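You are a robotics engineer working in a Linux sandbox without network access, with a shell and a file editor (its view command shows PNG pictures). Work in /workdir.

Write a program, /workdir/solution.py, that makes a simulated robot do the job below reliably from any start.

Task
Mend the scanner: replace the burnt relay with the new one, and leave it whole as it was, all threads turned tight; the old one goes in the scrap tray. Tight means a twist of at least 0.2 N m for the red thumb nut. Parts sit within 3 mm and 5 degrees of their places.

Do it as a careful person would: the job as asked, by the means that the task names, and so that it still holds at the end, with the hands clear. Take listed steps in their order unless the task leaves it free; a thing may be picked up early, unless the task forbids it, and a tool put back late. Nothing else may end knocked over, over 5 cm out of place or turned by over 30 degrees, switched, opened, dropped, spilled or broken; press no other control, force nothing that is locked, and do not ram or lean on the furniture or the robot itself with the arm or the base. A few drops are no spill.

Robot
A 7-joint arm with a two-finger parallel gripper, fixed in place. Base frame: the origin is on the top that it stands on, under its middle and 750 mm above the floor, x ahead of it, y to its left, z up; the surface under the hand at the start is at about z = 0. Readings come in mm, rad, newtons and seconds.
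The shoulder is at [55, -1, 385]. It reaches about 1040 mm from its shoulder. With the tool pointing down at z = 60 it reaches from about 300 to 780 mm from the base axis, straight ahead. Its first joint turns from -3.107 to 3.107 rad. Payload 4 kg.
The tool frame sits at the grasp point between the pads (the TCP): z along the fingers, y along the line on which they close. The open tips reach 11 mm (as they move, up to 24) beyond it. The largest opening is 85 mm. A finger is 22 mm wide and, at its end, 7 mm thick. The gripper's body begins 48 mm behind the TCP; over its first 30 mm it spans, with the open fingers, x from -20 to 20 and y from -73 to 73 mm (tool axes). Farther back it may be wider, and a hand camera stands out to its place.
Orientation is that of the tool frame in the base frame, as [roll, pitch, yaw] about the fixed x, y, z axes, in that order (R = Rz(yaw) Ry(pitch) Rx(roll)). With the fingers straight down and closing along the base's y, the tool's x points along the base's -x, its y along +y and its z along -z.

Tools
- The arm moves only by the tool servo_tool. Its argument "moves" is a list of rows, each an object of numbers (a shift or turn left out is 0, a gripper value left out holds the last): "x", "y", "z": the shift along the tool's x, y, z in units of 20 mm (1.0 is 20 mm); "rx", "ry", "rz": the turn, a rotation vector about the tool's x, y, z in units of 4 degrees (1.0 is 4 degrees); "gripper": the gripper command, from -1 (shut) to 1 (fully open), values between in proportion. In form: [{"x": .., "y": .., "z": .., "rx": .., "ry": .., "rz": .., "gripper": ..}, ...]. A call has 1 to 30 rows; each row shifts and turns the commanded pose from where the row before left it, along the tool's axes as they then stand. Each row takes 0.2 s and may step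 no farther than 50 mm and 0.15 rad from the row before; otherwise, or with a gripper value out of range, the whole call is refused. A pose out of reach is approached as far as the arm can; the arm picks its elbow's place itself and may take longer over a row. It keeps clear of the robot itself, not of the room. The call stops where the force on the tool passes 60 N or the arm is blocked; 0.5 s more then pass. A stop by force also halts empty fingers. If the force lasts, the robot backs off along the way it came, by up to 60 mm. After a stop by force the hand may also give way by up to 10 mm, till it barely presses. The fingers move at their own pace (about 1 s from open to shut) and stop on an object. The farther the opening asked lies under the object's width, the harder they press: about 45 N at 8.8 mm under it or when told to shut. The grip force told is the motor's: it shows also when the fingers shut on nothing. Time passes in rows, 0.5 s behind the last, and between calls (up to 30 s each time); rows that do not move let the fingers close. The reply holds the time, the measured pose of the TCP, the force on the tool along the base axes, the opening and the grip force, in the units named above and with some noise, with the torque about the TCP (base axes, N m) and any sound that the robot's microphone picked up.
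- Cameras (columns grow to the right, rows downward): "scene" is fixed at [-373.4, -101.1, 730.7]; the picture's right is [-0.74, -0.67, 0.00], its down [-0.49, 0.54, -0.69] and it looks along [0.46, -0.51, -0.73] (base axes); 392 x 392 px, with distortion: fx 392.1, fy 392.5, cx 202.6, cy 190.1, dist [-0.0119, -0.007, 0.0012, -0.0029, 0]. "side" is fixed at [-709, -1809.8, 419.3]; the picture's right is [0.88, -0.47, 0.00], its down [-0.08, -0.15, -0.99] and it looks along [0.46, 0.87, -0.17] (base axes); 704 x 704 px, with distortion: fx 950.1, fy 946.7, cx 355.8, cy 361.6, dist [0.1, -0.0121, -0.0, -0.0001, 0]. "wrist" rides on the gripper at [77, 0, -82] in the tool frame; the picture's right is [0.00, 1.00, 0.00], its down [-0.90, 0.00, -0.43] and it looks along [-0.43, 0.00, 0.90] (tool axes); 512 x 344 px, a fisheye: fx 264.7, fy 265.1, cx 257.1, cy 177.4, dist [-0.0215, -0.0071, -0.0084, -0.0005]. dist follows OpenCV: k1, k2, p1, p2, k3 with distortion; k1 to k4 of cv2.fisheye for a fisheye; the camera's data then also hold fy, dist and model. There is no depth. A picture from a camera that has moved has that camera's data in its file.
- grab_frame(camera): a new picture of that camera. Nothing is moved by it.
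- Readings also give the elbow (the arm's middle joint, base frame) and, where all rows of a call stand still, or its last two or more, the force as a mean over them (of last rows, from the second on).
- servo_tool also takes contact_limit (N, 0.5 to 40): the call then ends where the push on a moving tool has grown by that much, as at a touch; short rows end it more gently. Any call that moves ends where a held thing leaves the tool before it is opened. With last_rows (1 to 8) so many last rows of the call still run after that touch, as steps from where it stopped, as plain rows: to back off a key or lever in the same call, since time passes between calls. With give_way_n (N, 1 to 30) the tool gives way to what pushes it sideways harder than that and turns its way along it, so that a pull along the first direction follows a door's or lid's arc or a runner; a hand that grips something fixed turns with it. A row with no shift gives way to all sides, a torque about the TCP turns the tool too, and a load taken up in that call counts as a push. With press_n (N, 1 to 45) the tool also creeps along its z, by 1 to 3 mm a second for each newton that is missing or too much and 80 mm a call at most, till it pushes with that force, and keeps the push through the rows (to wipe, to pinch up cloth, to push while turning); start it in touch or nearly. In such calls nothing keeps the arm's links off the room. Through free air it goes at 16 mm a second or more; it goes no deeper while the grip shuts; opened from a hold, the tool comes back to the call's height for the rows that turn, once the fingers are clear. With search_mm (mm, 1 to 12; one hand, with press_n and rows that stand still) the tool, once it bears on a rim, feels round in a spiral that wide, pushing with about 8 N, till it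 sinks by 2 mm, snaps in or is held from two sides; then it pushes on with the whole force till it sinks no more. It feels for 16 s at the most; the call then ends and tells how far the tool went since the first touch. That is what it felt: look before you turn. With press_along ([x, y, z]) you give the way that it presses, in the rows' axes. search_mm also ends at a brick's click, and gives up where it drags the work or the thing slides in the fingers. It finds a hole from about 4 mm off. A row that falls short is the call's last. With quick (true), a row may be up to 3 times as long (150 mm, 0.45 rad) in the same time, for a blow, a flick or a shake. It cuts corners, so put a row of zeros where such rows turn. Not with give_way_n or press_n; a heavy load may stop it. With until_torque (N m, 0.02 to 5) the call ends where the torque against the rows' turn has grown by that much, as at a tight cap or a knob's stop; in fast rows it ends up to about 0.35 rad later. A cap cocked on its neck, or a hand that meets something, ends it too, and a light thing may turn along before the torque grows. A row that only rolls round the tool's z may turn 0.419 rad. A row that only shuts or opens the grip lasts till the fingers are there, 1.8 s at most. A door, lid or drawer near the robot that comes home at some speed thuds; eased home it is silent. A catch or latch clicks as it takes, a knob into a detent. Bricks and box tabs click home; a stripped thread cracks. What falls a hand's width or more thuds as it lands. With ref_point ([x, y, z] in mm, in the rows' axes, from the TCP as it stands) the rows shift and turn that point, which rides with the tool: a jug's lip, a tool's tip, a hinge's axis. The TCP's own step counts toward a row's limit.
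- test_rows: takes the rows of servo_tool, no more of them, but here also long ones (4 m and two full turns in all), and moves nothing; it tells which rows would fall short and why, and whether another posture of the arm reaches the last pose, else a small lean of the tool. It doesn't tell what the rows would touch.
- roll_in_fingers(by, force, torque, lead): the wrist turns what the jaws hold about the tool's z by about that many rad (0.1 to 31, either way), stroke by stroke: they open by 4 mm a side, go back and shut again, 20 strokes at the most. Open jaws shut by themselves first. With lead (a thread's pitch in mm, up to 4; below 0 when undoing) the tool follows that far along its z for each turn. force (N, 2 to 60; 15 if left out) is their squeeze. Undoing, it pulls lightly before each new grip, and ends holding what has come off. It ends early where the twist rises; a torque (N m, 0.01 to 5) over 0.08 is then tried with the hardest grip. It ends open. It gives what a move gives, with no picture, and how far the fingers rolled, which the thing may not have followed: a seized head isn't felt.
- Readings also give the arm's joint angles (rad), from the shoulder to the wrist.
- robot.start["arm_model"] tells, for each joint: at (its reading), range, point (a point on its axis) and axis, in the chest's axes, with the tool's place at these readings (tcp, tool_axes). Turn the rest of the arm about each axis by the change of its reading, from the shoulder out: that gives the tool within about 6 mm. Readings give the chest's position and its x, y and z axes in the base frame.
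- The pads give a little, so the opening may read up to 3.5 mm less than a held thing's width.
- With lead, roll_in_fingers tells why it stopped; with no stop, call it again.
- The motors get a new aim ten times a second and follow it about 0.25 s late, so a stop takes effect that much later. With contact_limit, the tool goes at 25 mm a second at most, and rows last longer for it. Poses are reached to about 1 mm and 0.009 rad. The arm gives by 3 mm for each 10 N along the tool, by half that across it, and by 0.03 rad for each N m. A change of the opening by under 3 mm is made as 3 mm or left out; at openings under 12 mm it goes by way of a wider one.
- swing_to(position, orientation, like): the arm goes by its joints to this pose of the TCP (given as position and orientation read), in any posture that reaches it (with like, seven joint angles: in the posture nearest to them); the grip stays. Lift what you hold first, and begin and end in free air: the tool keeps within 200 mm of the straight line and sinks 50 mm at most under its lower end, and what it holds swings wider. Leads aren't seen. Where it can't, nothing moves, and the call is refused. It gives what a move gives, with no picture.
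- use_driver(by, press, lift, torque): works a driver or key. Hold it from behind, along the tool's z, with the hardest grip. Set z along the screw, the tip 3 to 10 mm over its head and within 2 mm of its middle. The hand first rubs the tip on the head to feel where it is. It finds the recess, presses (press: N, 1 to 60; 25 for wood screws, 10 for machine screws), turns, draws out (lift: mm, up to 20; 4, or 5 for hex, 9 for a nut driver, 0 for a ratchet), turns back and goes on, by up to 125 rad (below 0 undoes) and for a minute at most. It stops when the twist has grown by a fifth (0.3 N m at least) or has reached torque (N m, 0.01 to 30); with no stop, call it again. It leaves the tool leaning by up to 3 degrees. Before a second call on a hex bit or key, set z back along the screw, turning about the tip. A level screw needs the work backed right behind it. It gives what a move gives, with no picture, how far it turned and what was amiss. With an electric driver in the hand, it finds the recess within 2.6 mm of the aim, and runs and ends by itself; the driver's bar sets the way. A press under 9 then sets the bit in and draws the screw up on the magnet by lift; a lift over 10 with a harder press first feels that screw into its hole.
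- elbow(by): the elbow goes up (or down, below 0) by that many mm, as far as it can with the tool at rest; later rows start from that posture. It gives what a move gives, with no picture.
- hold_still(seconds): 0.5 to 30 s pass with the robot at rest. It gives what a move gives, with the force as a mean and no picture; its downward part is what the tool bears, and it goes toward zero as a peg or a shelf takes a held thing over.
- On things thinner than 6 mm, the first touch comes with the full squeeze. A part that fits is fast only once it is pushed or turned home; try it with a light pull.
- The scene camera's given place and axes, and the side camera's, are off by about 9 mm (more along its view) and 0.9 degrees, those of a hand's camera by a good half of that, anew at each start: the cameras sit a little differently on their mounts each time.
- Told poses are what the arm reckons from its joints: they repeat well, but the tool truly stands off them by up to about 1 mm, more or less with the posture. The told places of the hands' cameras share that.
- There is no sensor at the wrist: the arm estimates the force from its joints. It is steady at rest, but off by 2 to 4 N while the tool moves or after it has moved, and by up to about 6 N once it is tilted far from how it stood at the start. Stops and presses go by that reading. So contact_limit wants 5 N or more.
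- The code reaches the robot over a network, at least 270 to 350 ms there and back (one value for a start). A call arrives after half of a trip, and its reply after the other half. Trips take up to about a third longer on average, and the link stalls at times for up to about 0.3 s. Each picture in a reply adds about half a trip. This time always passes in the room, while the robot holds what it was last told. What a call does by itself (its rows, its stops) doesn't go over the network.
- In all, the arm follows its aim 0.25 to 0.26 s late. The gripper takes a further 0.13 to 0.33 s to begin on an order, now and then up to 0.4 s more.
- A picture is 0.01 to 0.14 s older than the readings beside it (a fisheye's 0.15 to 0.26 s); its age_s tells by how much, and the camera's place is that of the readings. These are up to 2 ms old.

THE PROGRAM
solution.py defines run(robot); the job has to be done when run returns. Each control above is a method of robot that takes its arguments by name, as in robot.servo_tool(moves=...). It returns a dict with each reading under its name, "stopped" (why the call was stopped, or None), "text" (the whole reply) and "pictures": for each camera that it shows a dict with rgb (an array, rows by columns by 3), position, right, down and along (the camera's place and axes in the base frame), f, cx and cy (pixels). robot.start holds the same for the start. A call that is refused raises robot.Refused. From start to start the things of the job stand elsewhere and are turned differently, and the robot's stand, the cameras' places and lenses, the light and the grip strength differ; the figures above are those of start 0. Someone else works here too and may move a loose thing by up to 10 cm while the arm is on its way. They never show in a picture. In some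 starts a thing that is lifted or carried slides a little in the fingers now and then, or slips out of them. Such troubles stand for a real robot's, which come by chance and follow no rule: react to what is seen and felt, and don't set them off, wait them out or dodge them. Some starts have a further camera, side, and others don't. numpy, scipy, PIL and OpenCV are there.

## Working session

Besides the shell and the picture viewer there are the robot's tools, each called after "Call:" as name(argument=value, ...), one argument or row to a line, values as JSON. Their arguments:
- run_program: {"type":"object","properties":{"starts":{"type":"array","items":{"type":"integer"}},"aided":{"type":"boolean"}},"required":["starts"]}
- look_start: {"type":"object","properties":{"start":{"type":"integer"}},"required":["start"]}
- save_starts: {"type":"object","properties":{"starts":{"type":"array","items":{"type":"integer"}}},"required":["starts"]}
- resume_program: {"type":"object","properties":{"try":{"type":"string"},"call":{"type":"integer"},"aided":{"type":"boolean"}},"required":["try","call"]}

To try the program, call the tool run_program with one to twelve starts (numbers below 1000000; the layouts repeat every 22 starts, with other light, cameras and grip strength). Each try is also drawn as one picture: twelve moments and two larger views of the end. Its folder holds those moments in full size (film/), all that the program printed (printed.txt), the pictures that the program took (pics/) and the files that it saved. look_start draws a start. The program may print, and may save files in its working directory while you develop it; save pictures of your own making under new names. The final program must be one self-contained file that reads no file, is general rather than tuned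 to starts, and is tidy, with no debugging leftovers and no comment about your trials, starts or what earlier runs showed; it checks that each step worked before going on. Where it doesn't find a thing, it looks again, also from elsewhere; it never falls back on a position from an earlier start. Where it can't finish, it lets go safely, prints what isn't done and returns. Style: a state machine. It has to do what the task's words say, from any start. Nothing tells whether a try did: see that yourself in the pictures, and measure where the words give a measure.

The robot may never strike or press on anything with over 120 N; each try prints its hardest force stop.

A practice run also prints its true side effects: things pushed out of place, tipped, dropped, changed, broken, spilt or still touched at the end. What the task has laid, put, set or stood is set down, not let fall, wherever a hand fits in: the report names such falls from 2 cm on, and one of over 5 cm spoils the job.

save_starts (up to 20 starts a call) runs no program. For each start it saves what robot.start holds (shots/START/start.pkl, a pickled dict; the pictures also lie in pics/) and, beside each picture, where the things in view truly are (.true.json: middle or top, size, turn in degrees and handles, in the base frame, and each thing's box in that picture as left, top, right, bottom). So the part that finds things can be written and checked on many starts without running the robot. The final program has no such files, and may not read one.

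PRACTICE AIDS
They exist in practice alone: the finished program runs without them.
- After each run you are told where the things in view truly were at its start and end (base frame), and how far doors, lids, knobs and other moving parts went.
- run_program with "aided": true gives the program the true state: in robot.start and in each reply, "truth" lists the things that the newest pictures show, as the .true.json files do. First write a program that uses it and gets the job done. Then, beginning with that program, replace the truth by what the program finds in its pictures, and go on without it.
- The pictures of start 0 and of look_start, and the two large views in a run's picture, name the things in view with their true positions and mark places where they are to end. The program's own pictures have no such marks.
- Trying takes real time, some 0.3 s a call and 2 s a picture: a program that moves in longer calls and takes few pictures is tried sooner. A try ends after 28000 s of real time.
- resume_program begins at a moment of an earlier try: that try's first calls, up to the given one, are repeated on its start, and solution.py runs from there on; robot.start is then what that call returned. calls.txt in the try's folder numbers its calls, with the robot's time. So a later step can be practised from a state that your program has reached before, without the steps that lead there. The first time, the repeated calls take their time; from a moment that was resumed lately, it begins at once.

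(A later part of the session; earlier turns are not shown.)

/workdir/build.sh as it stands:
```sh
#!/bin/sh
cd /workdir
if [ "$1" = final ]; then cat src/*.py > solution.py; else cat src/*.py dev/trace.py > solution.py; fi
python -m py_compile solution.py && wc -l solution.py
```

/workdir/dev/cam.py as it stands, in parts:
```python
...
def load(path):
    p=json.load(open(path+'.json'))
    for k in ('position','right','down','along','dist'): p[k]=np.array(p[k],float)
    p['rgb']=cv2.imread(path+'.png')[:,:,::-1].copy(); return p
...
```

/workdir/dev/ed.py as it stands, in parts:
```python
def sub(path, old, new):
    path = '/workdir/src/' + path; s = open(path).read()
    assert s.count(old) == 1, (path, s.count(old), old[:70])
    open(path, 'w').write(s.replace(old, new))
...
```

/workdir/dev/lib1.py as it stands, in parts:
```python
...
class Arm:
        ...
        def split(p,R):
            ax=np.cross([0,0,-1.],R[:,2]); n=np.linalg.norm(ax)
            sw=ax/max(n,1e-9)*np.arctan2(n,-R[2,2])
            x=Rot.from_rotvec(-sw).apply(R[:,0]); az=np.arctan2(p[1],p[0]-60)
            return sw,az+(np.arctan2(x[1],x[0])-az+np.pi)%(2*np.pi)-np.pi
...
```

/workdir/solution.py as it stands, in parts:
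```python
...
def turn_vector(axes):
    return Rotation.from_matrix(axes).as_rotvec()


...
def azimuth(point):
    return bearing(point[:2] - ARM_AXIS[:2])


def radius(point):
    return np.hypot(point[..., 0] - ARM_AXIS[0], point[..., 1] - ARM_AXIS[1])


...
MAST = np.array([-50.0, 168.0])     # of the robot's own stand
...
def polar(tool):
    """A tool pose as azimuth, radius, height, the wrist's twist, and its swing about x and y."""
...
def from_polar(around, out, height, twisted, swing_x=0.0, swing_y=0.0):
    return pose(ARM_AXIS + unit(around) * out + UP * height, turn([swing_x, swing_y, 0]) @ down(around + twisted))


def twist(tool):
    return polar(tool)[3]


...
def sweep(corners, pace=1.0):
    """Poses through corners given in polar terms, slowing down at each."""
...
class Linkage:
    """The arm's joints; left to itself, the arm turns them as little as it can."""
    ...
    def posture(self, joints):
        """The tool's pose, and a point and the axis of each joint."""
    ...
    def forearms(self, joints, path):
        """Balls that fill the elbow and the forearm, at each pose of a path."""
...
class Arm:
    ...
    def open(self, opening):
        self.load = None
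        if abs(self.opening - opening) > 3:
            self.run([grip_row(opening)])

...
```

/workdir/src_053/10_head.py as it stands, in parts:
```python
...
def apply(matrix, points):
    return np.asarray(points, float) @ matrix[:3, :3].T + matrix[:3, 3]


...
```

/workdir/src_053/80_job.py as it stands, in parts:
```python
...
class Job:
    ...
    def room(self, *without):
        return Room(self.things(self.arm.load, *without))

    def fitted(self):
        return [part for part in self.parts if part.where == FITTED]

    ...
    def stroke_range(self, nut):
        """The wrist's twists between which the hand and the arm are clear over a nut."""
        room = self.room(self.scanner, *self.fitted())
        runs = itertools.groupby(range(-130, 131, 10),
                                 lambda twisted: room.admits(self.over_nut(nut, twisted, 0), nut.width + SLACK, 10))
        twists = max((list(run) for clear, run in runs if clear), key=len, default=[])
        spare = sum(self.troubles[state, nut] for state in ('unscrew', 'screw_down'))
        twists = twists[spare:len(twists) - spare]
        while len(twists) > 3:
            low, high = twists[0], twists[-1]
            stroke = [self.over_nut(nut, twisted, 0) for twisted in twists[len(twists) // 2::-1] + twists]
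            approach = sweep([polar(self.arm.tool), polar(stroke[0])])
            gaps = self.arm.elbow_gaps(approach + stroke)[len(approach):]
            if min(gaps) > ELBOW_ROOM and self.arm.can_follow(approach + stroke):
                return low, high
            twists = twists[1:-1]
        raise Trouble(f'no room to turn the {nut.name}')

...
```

```bash
cd /workdir; sed -n 120,185p runs/053_start485/log.txt | cut -c1-260; echo ......; sed -n 555,600p runs/053_start485/log.txt | cut -c1-260
```

```text
  297 raise_elbow<look_from<look_closely [207.6 432.1 120.6] tw-135 ln0.4 F[-0.8, 1.1, -0.5] Tz0.03 op42.9 g0.0 q3=0.38 q6=0.62 eg297 out of reach, approached as far as the arm can: row 1
    pic 28 look_from<look_closely<find op42.9
    locate GOOD_RELAY spot<look_closely<find q0.93 at [174.46 486.24   0.75  -0.1    0.12 120.57]
== unscrew first thumb nut
  332 look_from<scanner_views<measure_scanner [ 69.3 316.2 170.8] tw-59 ln0.1 F[-0.3, 1.0, -0.8] Tz0.15 op42.9 g0.1 q3=-0.01 q6=0.44 eg303 
    pic 29 look_from<scanner_views<measure_scanner op42.9
    fit shape measure_scanner<unscrew q0.84 d[-0.41  0.13  0.    0.    0.   -0.14] at [ 68.91 315.94   0.     0.     0.    28.72]
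    can_follow stroke_range<unscrew True
  335 reach_for<unscrew [ -9.1 273.8 171.2] tw-20 ln0.1 F[-1.0, 0.9, 0.6] Tz0.14 op42.9 g0.1 q3=-0.26 q6=0.40 eg275 
    pic 30 make_sure_of<reach_for<unscrew op42.9
    fit shape make_sure_of<reach_for<unscrew q0.86 d[0.29 0.06 0.   0.   0.   0.1 ] at [ 69.13 316.13   0.     0.     0.    28.82]
  339 feel<lower<reach_for [ -7.2 273.8 125.2] tw-20 ln0.2 F[-0.7, 0.6, 1.3] Tz0.16 op42.9 g0.0 q3=-0.19 q6=0.23 eg266 
  340 steer<reach_for<unscrew [ -8.8 274.1 121. ] tw-20 ln0.2 F[-0.9, 1.2, 0.9] Tz0.3 op42.9 g0.2 q3=-0.17 q6=0.21 eg262 
  342 turn_back<unscrew [ -9.  274.2 121. ] tw-52 ln0.2 F[0.7, -1.1, -1.3] Tz0.25 op39.6 g0.1 q3=-0.11 q6=0.19 eg254 stopped in row 4: the arm was blocked (arm near the robot's body); the commanded pose is now the measured one
  344 steer<turn_back<unscrew [ -8.4 273.6 120.9] tw-22 ln0.0 F[-1.5, -0.2, -0.1] Tz0.15 op39.6 g0.0 q3=-0.21 q6=0.21 eg266 
  347 stroke<unscrew [ -7.1 273.6 121.4] tw90 ln0.4 F[2.2, 2.2, 0.1] Tz0.1 op26.0 g36.0 q3=-0.98 q6=0.70 eg285 
  351 turn_back<unscrew [ -8.2 274.5 121.5] tw-62 ln0.3 F[-1.2, 1.1, -0.4] Tz0.11 op40.5 g0.1 q3=-0.12 q6=0.19 eg258 stopped in row 9: the arm was blocked (arm near the robot's body); the commanded pose is now the measured one
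  353 steer<turn_back<unscrew [ -8.8 273.6 121.6] tw-31 ln0.2 F[0.6, -0.1, 1.3] Tz0.01 op40.5 g0.1 q3=-0.21 q6=0.21 eg267 
  356 stroke<unscrew [ -7.3 273.4 122. ] tw90 ln0.4 F[1.8, -0.6, -1.0] Tz0.26 op26.8 g40.2 q3=-1.04 q6=0.76 eg277 
  360 turn_back<unscrew [ -8.1 273.8 122.1] tw-95 ln0.3 F[-0.7, 1.0, 0.4] Tz0.14 op40.5 g0.0 q3=-0.11 q6=0.19 eg257 stopped in row 11: the arm was blocked (arm near the robot's body); the commanded pose is now the measured one
  362 steer<turn_back<unscrew [ -7.7 274.2 121.2] tw-65 ln0.1 F[-0.7, 0.8, -0.5] Tz0.2 op40.5 g0.1 q3=-0.20 q6=0.21 eg267 
  363 steer<turn_back<unscrew [ -8.7 273.4 122.4] tw-65 ln0.1 F[-1.4, 1.0, -0.6] Tz0.09 op40.5 g0.0 q3=-0.20 q6=0.21 eg266 
  367 stroke<unscrew [ -6.9 273.7 122.7] tw91 ln0.5 F[3.7, -0.7, -0.1] Tz0.16 op24.9 g33.7 q3=-1.16 q6=0.89 eg289 
  373 turn_back<unscrew [ -8.7 273.8 122.4] tw-122 ln0.3 F[-0.2, 0.1, -0.6] Tz0.11 op40.0 g0.1 q3=-0.11 q6=0.19 eg255 stopped in row 11: the arm was blocked (arm near the robot's body); the commanded pose is now the measured one
  375 steer<turn_back<unscrew [ -8.5 273.9 121.4] tw-92 ln0.2 F[-0.8, 0.1, -0.7] Tz0.15 op40.0 g0.1 q3=-0.19 q6=0.20 eg265 
  379 stroke<unscrew [ -7.5 273.5 122.2] tw90 ln0.1 F[-1.9, -0.7, -0.2] Tz0.2 op24.9 g39.9 q3=-1.27 q6=1.02 eg306 
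  384 turn_back<unscrew [ -7.4 274.3 122.3] tw-131 ln0.1 F[-0.3, 1.1, 0.1] Tz0.11 op39.6 g0.2 q3=-0.07 q6=0.19 eg252 the forearm leant on something, up to 16 N
  385 steer<turn_back<unscrew [ -9.3 273.4 123.3] tw-130 ln0.1 F[-0.4, 1.5, 0.0] Tz0.24 op39.6 g0.2 q3=-0.12 q6=0.20 eg256 the forearm leant on something, up to 14 N
  386 steer<turn_back<unscrew [ -7.7 272.9 122.1] tw-130 ln0.4 F[-0.8, 1.0, 0.2] Tz0.17 op39.6 g0.1 q3=-0.14 q6=0.20 eg260 
  387 steer<turn_back<unscrew [ -8.6 273.8 122.2] tw-130 ln0.1 F[-1.0, 0.6, 0.1] Tz0.25 op39.6 g0.1 q3=-0.12 q6=0.20 eg256 
  392 stroke<unscrew [ -6.6 273.9 122.8] tw91 ln0.5 F[2.2, -3.3, -0.4] Tz0.17 op25.3 g33.3 q3=-1.25 q6=1.00 eg303 
  397 turn_back<unscrew [ -8.8 274.5 123.9] tw-131 ln0.4 F[-0.1, 0.7, 0.2] Tz0.17 op40.0 g0.0 q3=-0.13 q6=0.20 eg257 
  398 steer<turn_back<unscrew [ -8.  273.6 123.2] tw-130 ln0.3 F[-0.7, 0.5, -0.3] Tz0.18 op40.0 g0.1 q3=-0.13 q6=0.21 eg257 
  402 stroke<unscrew [ -7.6 273.9 123.8] tw90 ln0.2 F[-1.4, -1.8, 0.2] Tz0.38 op25.5 g34.5 q3=-1.11 q6=0.83 eg282 
  407 turn_back<unscrew [ -7.9 273.7 124. ] tw-130 ln0.2 F[0.8, 0.0, 0.1] Tz0.2 op40.5 g0.0 q3=-0.13 q6=0.21 eg257 
  412 stroke<unscrew [ -7.5 273.7 124.9] tw90 ln0.3 F[1.6, 1.5, -0.3] Tz0.29 op26.0 g35.2 q3=-1.08 q6=0.80 eg277 
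  417 turn_back<unscrew [ -7.9 273.6 125.1] tw-130 ln0.0 F[-1.4, 0.2, 0.3] Tz0.27 op40.0 g0.0 q3=-0.15 q6=0.21 eg261 
  421 stroke<unscrew [ -7.5 273.7 125.5] tw90 ln0.1 F[1.2, -0.7, -0.3] Tz0.31 op26.4 g38.2 q3=-1.20 q6=0.93 eg296 
  426 turn_back<unscrew [ -7.8 273.  126.1] tw-130 ln0.3 F[-0.1, 1.5, 0.4] Tz0.21 op40.5 g0.0 q3=-0.14 q6=0.22 eg260 
  427 steer<turn_back<unscrew [ -8.5 274.2 125.1] tw-130 ln0.1 F[0.1, 0.9, 0.1] Tz0.2 op40.5 g0.0 q3=-0.14 q6=0.21 eg260 
  432 stroke<unscrew [ -6.9 274.  125.8] tw90 ln0.2 F[2.1, -2.2, -0.3] Tz0.31 op26.8 g36.8 q3=-1.15 q6=0.87 eg287 
  437 turn_back<unscrew [ -8.1 274.1 125.6] tw-130 ln0.3 F[-0.9, 1.2, -0.6] Tz0.2 op40.5 g0.0 q3=-0.15 q6=0.21 eg262 
  442 stroke<unscrew [ -7.2 273.9 126.3] tw90 ln0.3 F[2.1, -2.8, -0.3] Tz0.2 op26.8 g36.9 q3=-1.11 q6=0.83 eg282 
  446 turn_back<unscrew [ -8.3 274.2 127. ] tw-131 ln0.3 F[-0.1, 1.1, -1.3] Tz0.21 op40.5 g0.1 q3=-0.16 q6=0.21 eg262 
  448 steer<turn_back<unscrew [ -7.7 273.1 125.9] tw-130 ln0.3 F[-0.3, 0.6, -0.7] Tz0.22 op40.5 g0.0 q3=-0.16 q6=0.22 eg262 
  449 steer<turn_back<unscrew [ -9.3 274.1 127. ] tw-130 ln0.4 F[0.3, 0.4, -1.1] Tz0.15 op40.5 g0.1 q3=-0.16 q6=0.21 eg261 
  450 steer<turn_back<unscrew [ -7.8 273.  125.9] tw-130 ln0.5 F[0.2, 0.0, -0.5] Tz0.24 op40.5 g0.0 q3=-0.18 q6=0.23 eg265 
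  451 steer<turn_back<unscrew [ -8.3 274.3 126. ] tw-130 ln0.2 F[0.0, 0.2, -0.6] Tz0.15 op40.5 g0.1 q3=-0.16 q6=0.23 eg261 
  455 stroke<unscrew [ -7.2 274.  126.7] tw91 ln0.3 F[1.8, -1.6, -1.1] Tz0.14 op26.4 g35.9 q3=-1.19 q6=0.92 eg293 
  457 feel<draw_up<unscrew [ -7.2 274.  126.7] tw91 ln0.4 F[0.2, -1.8, -1.0] Tz0.25 op26.4 g36.3 q3=-1.19 q6=0.91 eg293 stopped in row 4: TOUCH row's line, as far along as the tool got
  462 turn_back<unscrew [ -8.6 273.9 126.7] tw-131 ln0.5 F[-1.6, 0.6, -1.8] Tz0.23 op40.0 g0.0 q3=-0.16 q6=0.22 eg260 
  463 steer<turn_back<unscrew [ -8.2 273.8 126.6] tw-130 ln0.6 F[-1.7, -0.2, -2.2] Tz0.22 op40.0 g0.1 q3=-0.19 q6=0.22 eg268 
  467 stroke<unscrew [ -7.5 273.9 127. ] tw90 ln0.4 F[0.1, -0.3, -0.4] Tz0.23 op26.0 g35.3 q3=-1.17 q6=0.88 eg294 
  469 feel<draw_up<unscrew [ -7.4 274.  131.6] tw90 ln0.4 F[0.2, 0.0, -0.1] Tz0.0 op26.0 g35.5 q3=-1.19 q6=0.89 eg294 
  470 take<unscrew [ -7.5 273.8 131.4] tw90 ln0.4 F[0.2, 0.1, -0.2] Tz-0.03 op26.0 g35.3 q3=-1.19 q6=0.89 eg294 
  472 feel<draw_up<unscrew [ -7.5 273.6 146.5] tw90 ln0.4 F[0.1, 0.8, -0.3] Tz0.05 op26.0 g35.5 q3=-1.23 q6=0.90 eg296 
== park first thumb nut
  479 set_down<leave_on_bench<park [204.5 261.5 161.6] tw-73 ln0.2 F[-0.5, 0.4, 0.7] Tz0.17 op26.0 g34.9 q3=-0.49 q6=0.45 eg355 
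  482 set_down<leave_on_bench<park [207.7 260.   70.7] tw-75 ln0.2 F[-0.1, 1.0, 0.8] Tz0.14 op26.0 g35.3 q3=-0.06 q6=0.06 eg348 
    pic 31 measure_in_hand<set_down<leave_on_bench op26.0
    fit NUT measure_in_hand<set_down<leave_on_bench q0.90 d[ 0.59  0.3   0.   -0.01  0.04 -0.  ] at [208.1  260.07  44.9    0.08   0.21 -14.72]
    in hand first thumb nut ok=True q0.90 d[ 0.59 -0.3   0.  ] [-0.01 -0.04  0.  ] now [ 0.44 -0.13 25.8 ] at [208.1  260.07  44.9    0.08   0.21 -14.72]
  485 feel<lower<set_down [207.6 260.7  26.2] tw-75 ln0.5 F[-0.6, 0.9, 1.0] Tz0.15 op26.0 g35.5 q3=0.11 q6=-0.13 eg319 stopped in row 11: TOUCH row's line, as far along as the tool got
  487 open<let_go<leave_on_bench [207.7 260.4  26.2] tw-75 ln0.4 F[-0.6, 1.0, 0.6] Tz0.01 op40.7 g0.0 q3=0.09 q6=-0.10 eg320 
  488 leave_on_bench<park [207.8 260.4  71.9] tw-75 ln0.3 F[0.5, 0.1, -0.4] Tz0.16 op40.7 g0.1 q3=-0.05 q6=0.07 eg345 
== unscrew second thumb nut
......
  1034 steer<mount [ -7.1 273.8 137.8] tw15 ln0.7 F[-0.8, 0.0, 1.5] Tz0.27 op26.4 g40.8 q3=-0.26 q6=0.26 eg276 
  1035 steer<mount [ -8.1 273.2 138. ] tw15 ln0.7 F[-0.7, 0.2, 1.8] Tz0.2 op26.4 g40.5 q3=-0.26 q6=0.26 eg275 
  1036 steer<mount [ -7.4 273.8 135.8] tw15 ln0.2 F[-0.5, 0.9, 1.1] Tz0.33 op26.4 g40.8 q3=-0.26 q6=0.27 eg274 
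  1037 steer<mount [ -8.6 274.1 136.3] tw15 ln0.2 F[-0.2, 0.9, 1.0] Tz0.41 op26.4 g40.7 q3=-0.26 q6=0.27 eg273 
  1038 steer<mount [ -7.1 273.2 134.6] tw15 ln0.7 F[0.5, -0.2, 1.1] Tz0.19 op26.4 g40.5 q3=-0.25 q6=0.24 eg274 
  1039 steer<mount [ -8.6 273.4 135.7] tw15 ln0.2 F[0.2, 0.1, 1.0] Tz0.23 op26.4 g40.6 q3=-0.26 q6=0.27 eg273 
  1041 feel<lower<mount [ -7.3 273.4 128.2] tw15 ln0.2 F[-0.2, 0.4, 1.1] Tz0.24 op26.4 g40.5 q3=-0.22 q6=0.23 eg270 
  1042 feel<lower<mount [ -7.6 273.5 126.5] tw15 ln0.2 F[0.0, 0.1, 1.2] Tz0.24 op26.4 g41.4 q3=-0.22 q6=0.23 eg269 stopped in row 2: TOUCH row's line, as far along as the tool got
    pic 93 measure_in_hand<mount op26.4
    fit NUT measure_in_hand<mount q0.92 d[-0.11  0.11 -0.    0.01  0.1   0.  ] at [ -8.12 273.56 100.4   -0.03   0.31 118.55]
    in hand first thumb nut ok=True q0.92 d[-0.11 -0.11  0.  ] [ 0.01 -0.1  -0.  ] now [ 0.22 -0.41 26.1 ] at [ -8.12 273.56 100.4   -0.03   0.31 118.55]
  1044 open<let_go<mount [ -7.6 273.6 126.5] tw15 ln0.2 F[0.0, 0.0, 0.8] Tz0.26 op42.0 g0.2 q3=-0.21 q6=0.23 eg269 
    can_follow stroke_range<screw_down True
  1047 turn_back<screw_down [ -7.5 273.8 126.5] tw90 ln0.4 F[-2.2, -0.1, 1.1] Tz0.32 op42.0 g0.1 q3=-0.58 q6=0.38 eg312 
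  1048 steer<turn_back<screw_down [ -8.2 273.5 124.3] tw90 ln0.1 F[-1.5, 0.6, 0.7] Tz0.16 op42.0 g0.0 q3=-0.57 q6=0.39 eg310 
  1054 stroke<screw_down [ -7.5 273.9 123.6] tw-130 ln0.1 F[2.8, 0.2, 4.9] Tz0.23 op26.4 g38.3 q3=-0.09 q6=0.20 eg254 
  1059 turn_back<screw_down [ -8.1 273.7 122.7] tw90 ln0.4 F[-0.8, -0.3, 0.5] Tz0.2 op40.0 g0.2 q3=-1.25 q6=0.99 eg305 
  1064 stroke<screw_down [ -7.3 273.9 122.8] tw-102 ln0.2 F[-2.0, 0.5, 1.5] Tz0.24 op26.0 g35.5 q3=-0.10 q6=0.19 eg256 the forearm leant on something, up to 14 N | stopped in row 11: the arm was blocked (arm near the robot's body); the commanded pose is now th
  1066 turn_back<screw_down [ -7.4 273.9 123. ] tw-20 ln0.1 F[-1.4, 0.4, 1.5] Tz0.22 op40.0 g0.1 q3=-0.38 q6=0.28 eg287 
  1067 steer<turn_back<screw_down [ -8.3 273.9 122.3] tw-20 ln0.1 F[-0.4, 0.4, 1.3] Tz0.28 op40.0 g0.1 q3=-0.38 q6=0.28 eg286 
  1092 twist_tight<screw_down [ -7.9 273.9 122.7] tw-14 ln0.1 F[-0.9, -0.3, 1.0] Tz0.25 op37.6 g0.0 q3=-0.78 q6=0.53 eg308 fingers rolled: 2.007 | strokes: 3
  1095 turn_back<screw_down [ -7.4 274.  122.9] tw90 ln0.3 F[-1.4, -0.4, 2.0] Tz0.2 op40.7 g0.0 q3=-1.14 q6=0.85 eg289 
  1096 steer<turn_back<screw_down [ -9.3 273.6 123.7] tw90 ln0.3 F[-0.9, -0.2, 2.0] Tz0.26 op40.7 g0.0 q3=-1.14 q6=0.86 eg286 
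  1097 steer<turn_back<screw_down [ -8.3 274.  123.3] tw90 ln0.2 F[-0.9, 0.2, 2.3] Tz0.27 op40.7 g0.2 q3=-1.14 q6=0.85 eg288 
  1101 stroke<screw_down [ -8.2 273.9 122.9] tw-104 ln0.4 F[-0.4, 0.3, 1.3] Tz0.09 op24.9 g32.7 q3=-0.11 q6=0.20 eg255 the forearm leant on something, up to 38 N | stopped in row 11: the arm was blocked (arm near the robot's body); the commanded pose is now th
  1104 turn_back<screw_down [ -8.  273.7 123.1] tw-20 ln0.6 F[0.6, 0.2, -0.6] Tz0.29 op39.6 g0.0 q3=-0.39 q6=0.29 eg286 
  1105 steer<turn_back<screw_down [ -8.2 274.1 122. ] tw-20 ln0.2 F[0.8, 0.1, 0.5] Tz0.24 op39.6 g0.1 q3=-0.41 q6=0.29 eg292 
  1122 twist_tight<screw_down [ -8.  273.9 121.9] tw-74 ln0.4 F[-1.7, -1.0, 1.3] Tz0.28 op38.1 g0.0 q3=-0.44 q6=0.30 eg297 fingers rolled: 2.007 | strokes: 2
  1126 turn_back<screw_down [ -8.2 273.6 122. ] tw90 ln0.4 F[-0.9, -0.8, 0.2] Tz0.26 op40.7 g0.0 q3=-1.21 q6=0.93 eg299 
  1127 steer<turn_back<screw_down [ -8.1 273.6 123.8] tw90 ln0.1 F[-1.6, -0.5, 0.4] Tz0.15 op40.7 g0.0 q3=-1.21 q6=0.94 eg296 
  1133 stroke<screw_down [ -7.8 273.9 123.2] tw-130 ln0.1 F[-0.4, -0.5, 4.5] Tz0.17 op25.3 g40.4 q3=-0.10 q6=0.20 eg255 
  1138 turn_back<screw_down [ -8.2 273.5 122.7] tw90 ln0.2 F[-2.0, 0.5, 0.3] Tz0.15 op39.6 g0.0 q3=-1.14 q6=0.86 eg286 
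  1143 stroke<screw_down [ -7.9 273.9 122.2] tw-89 ln0.2 F[-1.3, -0.4, 2.5] Tz0.16 op25.5 g34.5 q3=-0.13 q6=0.20 eg258 stopped in row 10: the arm was blocked (arm near the robot's body); the commanded pose is now the measured one
  1145 turn_back<screw_down [ -8.  273.9 122.1] tw-20 ln0.2 F[-0.9, 0.4, -0.6] Tz0.16 op40.0 g0.0 q3=-0.38 q6=0.28 eg288 
  1163 twist_tight<screw_down [ -8.4 273.5 122.2] tw-74 ln0.1 F[-0.9, 1.5, 0.8] Tz0.1 op39.6 g0.0 q3=-0.42 q6=0.30 eg292 fingers rolled: 2.007 | strokes: 2
  1166 turn_back<screw_down [ -8.  273.8 121.9] tw90 ln0.1 F[0.1, 0.1, 1.2] Tz0.08 op39.6 g0.0 q3=-1.16 q6=0.89 eg292 
  1168 steer<turn_back<screw_down [ -8.7 273.9 123.6] tw90 ln0.1 F[-0.5, 0.5, 0.7] Tz0.23 op39.6 g0.1 q3=-1.17 q6=0.89 eg291 
  1172 stroke<screw_down [ -7.2 273.9 122.8] tw-131 ln0.3 F[1.6, -2.5, 1.4] Tz0.08 op26.8 g39.9 q3=-0.09 q6=0.20 eg253 
  1177 turn_back<screw_down [ -9.1 274.2 122.5] tw90 ln0.1 F[-0.9, -1.2, 0.8] Tz0.38 op40.5 g0.1 q3=-1.19 q6=0.92 eg295 
  1178 steer<turn_back<screw_down [ -7.5 273.5 123.2] tw90 ln0.1 F[-1.2, -0.6, 0.4] Tz0.28 op40.5 g0.0 q3=-1.19 q6=0.92 eg296 
  1179 steer<turn_back<screw_down [ -8.9 274.1 123.3] tw90 ln0.1 F[-0.8, -0.3, 0.6] Tz0.06 op40.5 g0.0 q3=-1.19 q6=0.92 eg294 
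  1187 stroke<screw_down [ -7.3 273.8 123.6] tw-102 ln0.5 F[-2.3, -1.8, 0.5] Tz0.27 op26.4 g35.3 q3=-0.11 q6=0.21 eg255 stopped in row 10: the arm was blocked (arm near the robot's body); the commanded pose is now the measured one
  1189 turn_back<screw_down [ -7.4 274.  123.8] tw-19 ln0.8 F[-1.7, -0.3, 0.9] Tz0.16 op40.5 g0.1 q3=-0.42 q6=0.32 eg289 
  1190 steer<turn_back<screw_down [ -8.5 274.  122.1] tw-20 ln0.2 F[-0.8, -0.2, 1.4] Tz0.31 op40.5 g0.0 q3=-0.43 q6=0.30 eg293 
  1208 twist_tight<screw_down [ -8.1 274.  121.7] tw-74 ln0.4 F[-0.2, -1.1, 0.6] Tz0.26 op37.6 g0.1 q3=-0.45 q6=0.30 eg297 fingers rolled: 2.007 | strokes: 2
  1211 turn_back<screw_down [ -8.1 273.6 121.7] tw90 ln0.6 F[-0.9, -1.1, -0.5] Tz0.27 op40.5 g0.0 q3=-1.07 q6=0.78 eg281 
```

```bash
cd /workdir; for d in runs/0[3-5]*_start*; do a=$(grep -c "leant" $d/log.txt 2>/dev/null); b=$(grep -c "near the robot" $d/log.txt 2>/dev/null); if [ "${a:-0}" != 0 ] || [ "${b:-0}" != 0 ]; then s=${d##*start}; echo "$d layout $((s%22)) leant $a near $b"; fi; done; ls runs/053_start485; sed -n 1,6p runs/053_start485/calls.txt | cut -c1-400; cat dev/trace.py
```

```text
runs/050_start441 layout 1 leant 2 near 0
runs/050_start485 layout 1 leant 0 near 18
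runs/053_start221 layout 1 leant 1 near 10
runs/053_start485 layout 1 leant 4 near 9
calls.txt
film
film.png
log.txt
pics
printed.txt
solution.py
states.pkl
1 0.3 s grab_frame
2 8.6 s servo_tool
3 8.9 s grab_frame
4 11.9 s servo_tool
5 12.3 s grab_frame
6 22.1 s servo_tool


# ================= development trace (not part of the final program)
import time as _time, pickle as _pickle, sys as _sys, warnings as _w, traceback as _tb
_w.filterwarnings('ignore', 'Gimbal')
np.set_printoptions(precision=2, suppress=True, linewidth=200)
_LOG = open('log.txt', 'w', buffering=1); _J = {'pic': 0}
_SKIP = ('time','position','orientation','wrist_force','torque','opening','grip_force','joint angles','elbow','chest','joints allow','mean force','stops so far','hardest press')
def _vec(T): return None if T is None else np.array([*T[:3,3], *np.degrees(Rotation.from_matrix(T[:3,:3]).as_euler('xyz'))])
def _log(*a): print(*a, file=_LOG)
def _caller(n=2):
    f = _sys._getframe(n); names = []
    while f and len(names) < 4:
        if not f.f_code.co_name.startswith(('<', '_')) and f.f_code.co_name not in ('run', 'follow', 'glide', 'wrapped', 'travel'): names.append(f.f_code.co_name)
        f = f.f_back
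    return '<'.join(names[:3])
def _gap(arm, reply):
    if arm.backdrop is None: return ''
    p = arm.linkage.posture(np.array(reply['joint angles']))[1]
    return f"eg{arm.backdrop.gaps(np.eye(4), np.column_stack([[p[3], p[3:5].mean(0)], [95, 85]]))[0].min():.0f}"
_note0 = Arm._note
def _note(self, reply):
    T = pose(reply['position'], Rotation.from_euler('xyz', reply['orientation']).as_matrix()); p = polar(T)
    extra = ' | '.join(l[:170].replace('the force on the tool changed by as much as was asked; the commanded pose now lies on the ','TOUCH ') for l in reply.get('text', '').split('\n') if l and not l.startswith(_SKIP))
    _log(f"  {reply['time']:.0f} {_caller()} {T[:3,3]} tw{p[3]:.0f} ln{lean(T):.1f} F{reply['wrist_force']} Tz{reply['torque'][2]} op{reply['opening']} g{reply['grip_force']} q3={reply['joint angles'][2]:.2f} q6={reply['joint angles'][5]:.2f} {_gap(self, reply)} {extra}")
    _note0(self, reply)
Arm._note = _note
_look0 = Arm.look
def _look(self):
    v = _look0(self); _J['pic'] += 1; v.number = _J['pic']
    _log(f"    pic {_J['pic']} {_caller()} op{self.opening}")
    return v
Arm.look = _look
_fit0, _locate0, _fit_mount0 = fit, locate, fit_mount
def _name(shape): return next((k for k, v in globals().items() if v is shape and k.isupper()), 'shape')
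def fit(views, shape, place, play, *a, **k):
    r = _fit0(views, shape, place, play, *a, **k)
    if _sys._getframe(1).f_code.co_name != '<genexpr>': _log(f"    fit {_name(shape)} {_caller()} q{r[1]:.2f} d{_vec(inverse(place) @ r[0])} at {_vec(r[0])}")
    return r
def locate(views, shape, *a, **k):
    r = _locate0(views, shape, *a, **k); _log(f"    locate {_name(shape)} {_caller()} q{r[1]:.2f} at {_vec(r[0])}"); return r
def fit_mount(*a):
    r = _fit_mount0(*a); _log(f"    mount {r[0]} q{r[2]:.2f} at {_vec(r[1])}"); return r
_mih0 = Job.measure_in_hand
def _mih(self):
    part = self.arm.load; before = part.in_hand; ok = _mih0(self)
    q = _fit0([_J['view']], part.shape, part.place, [0]*5+[1e-6])[1]
    _log(f"    in hand {part.name} ok={ok} q{q:.2f} d{(part.in_hand-before)[:3,3]} {np.degrees(turn_vector(part.in_hand[:3,:3]@before[:3,:3].T))} now {part.in_hand[:3,3]} at {_vec(part.place)}")
    return ok
Job.measure_in_hand = _mih
_view0 = Arm.view
def _view(self, picture):
    _J['view'] = _view0(self, picture); return _J['view']
Arm.view = _view
_choose0 = Job.choose
def choose(self):
    s = _choose0(self); _log(f"== {s.__name__} {self.part and self.part.name}")
    _J.setdefault('states', []).append((_J['pic'], s.__name__, self.arm.mount, [(t.name, t.place, getattr(t, 'where', None)) for t in self.things()]))
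    _pickle.dump(_J['states'], open('states.pkl', 'wb'))
    return s
Job.choose = choose
_after0 = Job.after_trouble
def _after(self, state, trouble):
    if isinstance(trouble, ValueError): _tb.print_exception(trouble); _tb.print_exception(trouble, file=_LOG)
    _log(f"!! {state.__name__}: {trouble}"); return _after0(self, state, trouble)
Job.after_trouble = _after

_cf0 = Arm.can_follow
def _cf(self, path):
    r = _cf0(self, path); _log(f"    can_follow {_caller()} {r}"); return r
Arm.can_follow = _cf
```

```bash
cd /workdir; ls shots | tr '\n' ' ' | cut -c1-600; echo; ./build.sh final >/dev/null; cp solution.py /tmp/final_053.py; cat > /tmp/mastgap.py <<'EOF'
import sys, re, pickle, glob, numpy as np
sys.path.insert(0,'/tmp')
from final_053 import *
from scipy.optimize import least_squares
np.set_printoptions(precision=2, suppress=True, linewidth=200)
st = pickle.load(open(sorted(glob.glob('/workdir/shots/*/start.pkl'))[0],'rb'))
L = Linkage(st)
def solve(tool, q3, q6):
    def res(q):
        t = L.posture(q)[0]
        return np.r_[(t-tool)[:3,3]/100, turn_vector(t[:3,:3]@tool[:3,:3].T)*3, (q[2]-q3)*3, (q[5]-q6)*.3]
    best=None
    for q5 in (0,1,-1):
        q0=np.array([np.radians(azimuth(tool[:3,3])),0.5,q3,2.3,q5,q6,np.radians(twist(tool))-q5])
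        r=least_squares(res,q0)
        if best is None or r.cost<best.cost: best=r
    return best.x,best.cost
def gaps(q):
    p=L.posture(q)[1]
    return [np.linalg.norm((p[3]*(1-s)+p[5]*s)[:2]-MAST) for s in (0,.25,.5)], p[3]
prev=None
for run in sys.argv[1:]:
  for l in open(f'/workdir/runs/{run}/log.txt'):
    m=re.match(r'\s+(\d+) (\S+) \[\s*(\S+)\s+(\S+)\s+(\S+?)\s*\] tw(\S+) ln(\S+) .* q3=(\S+) q6=(\S+)',l)
    if not m: continue
    p=np.array([float(m[i]) for i in (3,4,5)]); tw=float(m[6])
    if azimuth(p)<95 or float(m[7])>3 or p[2]>200 or azimuth(p)>115: prev=None; continue
    tool=from_polar(azimuth(p),radius(p),p[2],tw)
    q,c=solve(tool,float(m[8]),float(m[9]))
    g,e=gaps(q)
    pred=''
    if prev is not None and abs(twist(prev[0])-tw)>20:
        path=sweep([polar(prev[0]),polar(tool)],0.6)
        b=list(L.forearms(prev[1],path))
        pred=f'pred {np.linalg.norm(b[-1][0,:2]-MAST):.0f} min {min(np.linalg.norm(x[0,:2]-MAST) for x in b):.0f}'
    flag=('LEANT ' if 'leant' in l else '')+('BLOCK' if 'near the robot' in l else '')
    if flag or pred: print(m[1],m[2][:14].ljust(14),f'tw{tw:5.0f} q3 {q[2]:5.2f} c{c:.4f}',np.array(g).round(),e.round(),pred,flag)
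    prev=(tool,q)
EOF
python /tmp/mastgap.py 053_start485
```

```text
0 1 10 10011 10033 10055 10077 10099 10121 10143 10165 10187 10209 10231 10253 10275 10297 10319 10341 10363 10385 10407 10429 11 12 13 14 15 16 17 18 19 2 20 21 22 221 223 23 24 25 26 27 28 287 29 3 30 301 302 309 31 32 323 324 33 331 34 346 35 353 36 368 37 375 38 39 390 397 4 412 419 434 441 456 463 485 5 6 7 8 9 

342 turn_back<unsc tw  -52 q3 -0.11 c0.0000 [ 98.  99. 102.] [ 29. 226. 739.] pred 93 min 93 BLOCK
344 steer<turn_bac tw  -22 q3 -0.21 c0.0000 [115. 111. 109.] [ 47. 230. 737.] pred 113 min 98 
347 stroke<unscrew tw   90 q3 -0.98 c0.0000 [273. 226. 182.] [200. 279. 668.] pred 205 min 115 
351 turn_back<unsc tw  -62 q3 -0.12 c0.0000 [100. 100. 103.] [ 32. 226. 739.] pred 153 min 153 BLOCK
353 steer<turn_bac tw  -31 q3 -0.21 c0.0000 [114. 110. 108.] [ 46. 229. 738.] pred 116 min 100 
356 stroke<unscrew tw   90 q3 -1.04 c0.0000 [287. 236. 189.] [213. 284. 656.] pred 213 min 114 
360 turn_back<unsc tw  -95 q3 -0.11 c0.0000 [ 98.  99. 102.] [ 30. 224. 740.] pred 145 min 145 BLOCK
362 steer<turn_bac tw  -65 q3 -0.20 c0.0000 [114. 110. 109.] [ 46. 230. 737.] pred 114 min 98 
367 stroke<unscrew tw   91 q3 -1.16 c0.0000 [316. 258. 203.] [240. 294. 626.] pred 239 min 112 
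373 turn_back<unsc tw -122 q3 -0.11 c0.0000 [ 97.  98. 101.] [ 30. 224. 740.] pred 151 min 151 BLOCK
375 steer<turn_bac tw  -92 q3 -0.19 c0.0000 [111. 108. 107.] [ 43. 229. 738.] pred 113 min 97 
379 stroke<unscrew tw   90 q3 -1.27 c0.0000 [341. 277. 215.] [262. 307. 591.] pred 256 min 111 
384 turn_back<unsc tw -131 q3 -0.07 c0.0000 [ 92.  95. 100.] [ 24. 223. 740.] pred 133 min 133 LEANT 
385 steer<turn_bac tw -130 q3 -0.12 c0.0000 [ 98.  98. 101.] [ 31. 223. 741.]  LEANT 
392 stroke<unscrew tw   91 q3 -1.25 c0.0000 [337. 274. 214.] [259. 304. 599.] pred 268 min 99 
397 turn_back<unsc tw -131 q3 -0.13 c0.0000 [100. 100. 102.] [ 33. 223. 741.] pred 134 min 134 
402 stroke<unscrew tw   90 q3 -1.11 c0.0000 [302. 248. 196.] [227. 289. 642.] pred 269 min 101 
407 turn_back<unsc tw -130 q3 -0.13 c0.0000 [100. 100. 102.] [ 34. 223. 741.] pred 134 min 134 
412 stroke<unscrew tw   90 q3 -1.08 c0.0000 [294. 242. 192.] [220. 284. 651.] pred 270 min 100 
417 turn_back<unsc tw -130 q3 -0.15 c0.0000 [103. 102. 103.] [ 38. 222. 742.] pred 126 min 126 
421 stroke<unscrew tw   90 q3 -1.20 c0.0000 [323. 263. 206.] [246. 296. 619.] pred 274 min 103 
426 turn_back<unsc tw -130 q3 -0.14 c0.0000 [101. 100. 102.] [ 36. 221. 743.] pred 135 min 135 
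432 stroke<unscrew tw   90 q3 -1.15 c0.0000 [311. 254. 200.] [236. 290. 634.] pred 273 min 101 
437 turn_back<unsc tw -130 q3 -0.15 c0.0000 [103. 101. 103.] [ 38. 222. 742.] pred 136 min 136 
442 stroke<unscrew tw   90 q3 -1.11 c0.0000 [301. 247. 195.] [227. 286. 646.] pred 275 min 103 
446 turn_back<unsc tw -131 q3 -0.16 c0.0000 [104. 102. 103.] [ 39. 221. 743.] pred 132 min 132 
455 stroke<unscrew tw   91 q3 -1.19 c0.0000 [320. 261. 204.] [244. 293. 624.] pred 277 min 104 
462 turn_back<unsc tw -131 q3 -0.16 c0.0000 [104. 102. 103.] [ 39. 221. 743.] pred 135 min 135 
467 stroke<unscrew tw   90 q3 -1.17 c0.0000 [314. 257. 202.] [239. 291. 631.] pred 282 min 109 
736 look_from<look tw   50 q3 -0.45 c0.0000 [235. 259. 293.] [115. 335. 634.] pred 235 min 179 
742 set_down<scrap tw    0 q3  0.05 c0.0000 [185. 232. 281.] [ 20. 339. 631.] pred 185 min 185 
1047 turn_back<scre tw   90 q3 -0.58 c0.0000 [180. 157. 137.] [114. 243. 725.] pred 169 min 113 
1054 stroke<screw_d tw -130 q3 -0.09 c0.0000 [ 94.  96. 100.] [ 28. 222. 741.] pred 52 min 52 
1059 turn_back<scre tw   90 q3 -1.25 c0.0000 [336. 273. 213.] [257. 305. 598.] pred 259 min 94 
1064 stroke<screw_d tw -102 q3 -0.10 c0.0000 [ 97.  98. 101.] [ 29. 223. 740.] pred 233 min 233 LEANT BLOCK
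1066 turn_back<scre tw  -20 q3 -0.38 c0.0000 [144. 131. 122.] [ 77. 236. 733.] pred 147 min 97 
1095 turn_back<scre tw   90 q3 -1.14 c0.0000 [311. 254. 200.] [235. 292. 632.] pred 295 min 225 
1101 stroke<screw_d tw -104 q3 -0.11 c0.0000 [ 98.  98. 101.] [ 30. 223. 740.] pred 174 min 174 LEANT BLOCK
1104 turn_back<scre tw  -20 q3 -0.39 c0.0000 [145. 132. 122.] [ 78. 236. 733.] pred 151 min 98 
1122 twist_tight<sc tw  -74 q3 -0.44 c0.0000 [155. 140. 127.] [ 87. 241. 729.] pred 113 min 113 
1126 turn_back<scre tw   90 q3 -1.21 c0.0000 [327. 267. 208.] [249. 301. 610.] pred 284 min 156 
1133 stroke<screw_d tw -130 q3 -0.10 c0.0000 [ 96.  97. 101.] [ 29. 223. 741.] pred 134 min 134 
1138 turn_back<scre tw   90 q3 -1.14 c0.0000 [310. 254. 200.] [234. 293. 632.] pred 261 min 96 
1143 stroke<screw_d tw  -89 q3 -0.13 c0.0000 [101. 101. 103.] [ 34. 225. 740.] pred 190 min 190 BLOCK
1145 turn_back<scre tw  -20 q3 -0.38 c0.0000 [144. 131. 122.] [ 77. 237. 732.] pred 144 min 101 
1163 twist_tight<sc tw  -74 q3 -0.42 c0.0000 [151. 136. 124.] [ 83. 239. 730.] pred 109 min 109 
1166 turn_back<scre tw   90 q3 -1.16 c0.0000 [316. 258. 203.] [239. 296. 625.] pred 282 min 151 
1172 stroke<screw_d tw -131 q3 -0.09 c0.0000 [ 95.  97. 101.] [ 28. 223. 741.] pred 132 min 132 
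1177 turn_back<scre tw   90 q3 -1.19 c0.0000 [322. 262. 205.] [244. 299. 617.] pred 260 min 95 
1187 stroke<screw_d tw -102 q3 -0.11 c0.0000 [ 98.  98. 101.] [ 31. 223. 741.] pred 200 min 200 BLOCK
1189 turn_back<scre tw  -19 q3 -0.42 c0.0000 [151. 136. 125.] [ 84. 237. 732.] pred 150 min 98 
1208 twist_tight<sc tw  -74 q3 -0.45 c0.0000 [157. 141. 128.] [ 89. 242. 728.] pred 115 min 115 
1211 turn_back<scre tw   90 q3 -1.07 c0.0000 [294. 242. 192.] [219. 287. 649.] pred 285 min 158 
1216 stroke<screw_d tw  -69 q3 -0.13 c0.0000 [101. 101. 103.] [ 34. 224. 740.] pred 174 min 174 BLOCK
1218 turn_back<scre tw  -19 q3 -0.29 c0.0000 [128. 120. 114.] [ 61. 231. 737.] pred 131 min 101 
1247 turn_back<scre tw   90 q3 -1.06 c0.0000 [291. 240. 191.] [217. 285. 653.] pred 283 min 205 
1251 stroke<screw_d tw   47 q3 -0.61 c0.0000 [188. 163. 141.] [119. 249. 719.] pred 264 min 264 
1254 turn_back<scre tw  -20 q3 -0.24 c0.0000 [120. 114. 111.] [ 53. 229. 738.] pred 133 min 133 
1277 twist_tight<sc tw    7 q3 -0.33 c0.0000 [136. 125. 118.] [ 68. 235. 734.] pred 136 min 118 
```

```bash
cd /workdir; python - <<'EOF'
exec(open('dev/ed.py').read())
sub('80_job.py' if not __import__('os').path.exists('src/80_job.py') else '80_job.py', '''        room = self.room(self.scanner, *self.fitted())
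        runs = itertools.groupby(range(-130, 131, 10),
''', '''        room = self.room(self.scanner, *self.fitted())
        # Beside the mast, a clockwise twist of the wrist swings the elbow against it.
        beside_mast = azimuth(apply(self.scanner.place, nut.seat[:3, 3])) > azimuth(MAST) - 30
        runs = itertools.groupby(range(0 if beside_mast else -130, 131, 10),
''')
EOF
cat dev/ed.py; grep -n -A8 "def stroke_range" src/80_job.py
python - <<'EOF'
import json,glob,numpy as np
for s in range(22):
    f=sorted(glob.glob(f'/workdir/shots/{s}/**/*scene*.true.json',recursive=True))
    if not f: print(s,'none'); continue
    t=json.load(open(f[0]))
    items=t if isinstance(t,list) else t.get('things',t)
    out=[]
    for it in items:
        if 'nut' in str(it.get('name','')):
            p=it.get('middle') or it.get('top'); out.append((round(float(np.degrees(np.arctan2(p[1],p[0]-60)))),round(float(np.hypot(p[0]-60,p[1])))))
    print(s,out)
EOF
```

```text
def sub(path, old, new):
    path = '/workdir/src/' + path; s = open(path).read()
    assert s.count(old) == 1, (path, s.count(old), old[:70])
    open(path, 'w').write(s.replace(old, new))
def method(path, name, new):
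    """replace a def (any indent) up to the next def/class/comment of the same or lower indent"""
    import re
    path = '/workdir/src/' + path; lines = open(path).read().split('\n')
    at = [i for i, l in enumerate(lines) if re.match(rf'\s*def {name}\(', l)]; assert len(at) == 1, (name, at)
    i = at[0]; ind = len(lines[i]) - len(lines[i].lstrip()); j = i + 1
    while j < len(lines) and (not lines[j].strip() or len(lines[j]) - len(lines[j].lstrip()) > ind): j += 1
    while not lines[j - 1].strip(): j -= 1
    lines[i:j] = new.strip('\n').split('\n') if new else []
    open(path, 'w').write('\n'.join(lines))
342:    def stroke_range(self, nut):
343-        """The wrist's twists between which the hand and the arm are clear over a nut."""
344-        room = self.room(self.scanner, *self.fitted())
345-        # Beside the mast, a clockwise twist of the wrist swings the elbow against it.
346-        beside_mast = azimuth(apply(self.scanner.place, nut.seat[:3, 3])) > azimuth(MAST) - 30
347-        runs = itertools.groupby(range(0 if beside_mast else -130, 131, 10),
348-                                 lambda twisted: room.admits(self.over_nut(nut, twisted, 0), nut.width + SLACK, 10))
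349-        twists = max((list(run) for clear, run in runs if clear), key=len, default=[])
350-        spare = sum(self.troubles[state, nut] for state in ('unscrew', 'screw_down'))Traceback (most recent call last):
  File "<stdin>", line 10, in <module>
TypeError: 'NoneType' object is not subscriptable
```

```bash
cd /workdir; python - <<'EOF'
import json,glob,numpy as np
f=sorted(glob.glob(f'/workdir/shots/1/**/*scene*.true.json',recursive=True))[0]
t=json.load(open(f)); print(str(t)[:600])
EOF
for d in runs/0[45]*_start*; do s=${d##*start}; l=$(grep -m1 -h "reach_for<unscrew" $d/log.txt 2>/dev/null | sed 's/.*\[\(.*\)\] tw.*/\1/'); l2=$(grep -h "reach_for<unscrew" $d/log.txt 2>/dev/null | tail -1 | sed 's/.*unscrew \[\([^]]*\)\] tw.*/\1/'); echo "$((s%22)) $l $l2"; done | python -c "
import sys,numpy as np
d={}
for l in sys.stdin:
    v=l.split()
    try: v=[float(x) for x in v]
    except: continue
    if len(v)==7: d[int(v[0])]=[(round(np.degrees(np.arctan2(v[i+1],v[i]-60))),round(np.hypot(v[i+1],v[i]-60))) for i in (1,4)]
for k in sorted(d): print(k,d[k])
"; ./build.sh
```

```text
{'time_s': 0.0, 'things': [{'name': 'relay scanner', 'centre': [70.0, 316.0, 54.0], 'size': [236.0, 126.0, 107.0], 'yaw': 29.0, 'tilt': 0, 'foot_top_z': [0.0, 107.0], 'box': [80, 245, 177, 295]}, {'name': 'orange hold-down bar', 'centre': [70.0, 316.0, 63.0], 'size': [200.0, 22.0, 16.0], 'yaw': 29.0, 'tilt': 0, 'foot_top_z': [55.0, 71.0]}, {'name': 'driver board', 'centre': [70.0, 316.0, 81.0], 'size': [200.0, 54.0, 20.0], 'yaw': 29.0, 'tilt': 0, 'foot_top_z': [71.0, 91.0], 'box': [80, 248, 167, 266]}, {'name': 'shield plate', 'centre': [70.0, 316.0, 101.0], 'size': [200.0, 56.0, 20.0], 'yaw':
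0 [(-85, 293), (-108, 409)]
1 [(104, 282), (76, 368)]
2 [(40, 534), (43, 359)]
3 [(-39, 247), (-19, 386)]
4 [(15, 336), (42, 389)]
5 [(-23, 233), (-15, 403)]
6 [(42, 419), (17, 357)]
10 [(0, 249), (28, 352)]
16 [(79, 458), (71, 290)]
17 [(-96, 467), (-91, 293)]
18 [(44, 466), (49, 293)]
19 [(-16, 455), (-20, 282)]
20 [(-12, 301), (3, 449)]
21 [(5, 309), (11, 480)]
2094 solution.py
```

Call:
run_program(
  starts=[485,221],
)

```text
start 485: the program ran to its end; ended at 1395 s after 584 calls; force stops 0; side effects: none; picture: runs/054_start485/film.png
truly, at the start (base frame, mm): relay scanner middle [70.0, 316.0, 54.0], turned 29.0 degrees; orange hold-down bar middle [70.0, 316.0, 63.0], turned 29.0 degrees; driver board middle [70.0, 316.0, 81.0], turned 29.0 degrees; shield plate middle [70.0, 316.0, 101.0], turned 29.0 degrees; blue relay middle [22.0, 290.0, 39.0], turned 29.0 degrees; blue relay middle [54.0, 307.0, 39.0], turned 29.0 degrees; new relay middle [228.0, 758.0, 8.0], turned -151.0 degrees; blue relay middle [117.0, 342.0, 39.0], turned 29.0 degrees; red thumb nut middle [-8.0, 274.0, 103.0], turned 29.0 degrees; red thumb nut middle [147.0, 358.0, 103.0], turned 29.0 degrees; burnt relay middle [85.0, 325.0, 39.0], turned 29.0 degrees; scrap tray top [2.0, 546.0, 4.0], turned -75.0 degrees; scanner leaflet middle [-181.0, 563.0, 133.0], turned 90.0 degrees; scrap tray middle [2.0, 546.0, 15.0], turned -75.0 degrees
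truly, at the end (base frame, mm): relay scanner middle [70.0, 316.0, 54.0], turned 29.0 degrees; orange hold-down bar middle [69.0, 317.0, 63.0], turned 29.0 degrees; driver board middle [70.0, 316.0, 81.0], turned 29.0 degrees; shield plate middle [70.0, 316.0, 101.0], turned 29.0 degrees; blue relay middle [22.0, 290.0, 39.0], turned 29.0 degrees; blue relay middle [54.0, 307.0, 39.0], turned 29.0 degrees; new relay middle [85.0, 325.0, 39.0], turned 28.0 degrees; blue relay middle [117.0, 342.0, 39.0], turned 29.0 degrees; red thumb nut middle [-7.0, 274.0, 103.0], turned -96.0 degrees; red thumb nut middle [147.0, 358.0, 103.0], turned -22.0 degrees; burnt relay middle [3.0, 547.0, 20.0], turned 96.0 degrees; scrap tray top [2.0, 546.0, 4.0], turned -75.0 degrees; scrap tray middle [2.0, 546.0, 15.0], turned -75.0 degrees; relay holder middle [150.0, 564.0, 8.0], turned 72.0 degrees; scanner leaflet middle [-181.0, 563.0, 133.0], turned 90.0 degrees
Done: the new relay is in, the scanner is closed and the burnt relay is in the scrap tray.

start 221: the program ran to its end; ended at 1533 s after 637 calls; force stops 0; side effects: none; picture: runs/054_start221/film.png
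truly, at the start (base frame, mm): relay scanner middle [70.0, 316.0, 54.0], turned 29.0 degrees; orange hold-down bar middle [70.0, 316.0, 63.0], turned 29.0 degrees; driver board middle [70.0, 316.0, 81.0], turned 29.0 degrees; shield plate middle [70.0, 316.0, 101.0], turned 29.0 degrees; blue relay middle [22.0, 290.0, 39.0], turned 29.0 degrees; blue relay middle [54.0, 307.0, 39.0], turned 29.0 degrees; new relay middle [228.0, 758.0, 8.0], turned -151.0 degrees; blue relay middle [117.0, 342.0, 39.0], turned 29.0 degrees; red thumb nut middle [-8.0, 274.0, 103.0], turned 29.0 degrees; red thumb nut middle [147.0, 358.0, 103.0], turned 29.0 degrees; burnt relay middle [85.0, 325.0, 39.0], turned 29.0 degrees; scrap tray top [2.0, 546.0, 4.0], turned -75.0 degrees; scanner leaflet middle [-181.0, 563.0, 133.0], turned 90.0 degrees; scrap tray middle [2.0, 546.0, 15.0], turned -75.0 degrees
truly, at the end (base frame, mm): relay scanner middle [70.0, 316.0, 54.0], turned 29.0 degrees; orange hold-down bar middle [70.0, 317.0, 63.0], turned 29.0 degrees; driver board middle [70.0, 316.0, 81.0], turned 29.0 degrees; shield plate middle [71.0, 316.0, 101.0], turned 29.0 degrees; blue relay middle [22.0, 290.0, 39.0], turned 29.0 degrees; blue relay middle [54.0, 307.0, 39.0], turned 29.0 degrees; new relay middle [86.0, 325.0, 39.0], turned 28.0 degrees; blue relay middle [117.0, 342.0, 39.0], turned 29.0 degrees; red thumb nut middle [-7.0, 274.0, 103.0], turned -48.0 degrees; red thumb nut middle [147.0, 358.0, 103.0], turned 25.0 degrees; burnt relay middle [2.0, 546.0, 20.0], turned 96.0 degrees; scrap tray top [2.0, 546.0, 4.0], turned -75.0 degrees; scrap tray middle [2.0, 546.0, 15.0], turned -75.0 degrees; relay holder middle [150.0, 564.0, 8.0], turned 72.0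 degrees; scanner leaflet middle [-181.0, 563.0, 133.0], turned 90.0 degrees
unscrew: the arm was stopped: stopped in row 1: the arm was blocked (arm near the robot's body); the commanded pose is now the measured one
Done: the new relay is in, the scanner is closed and the burnt relay is in the scrap tray.
```

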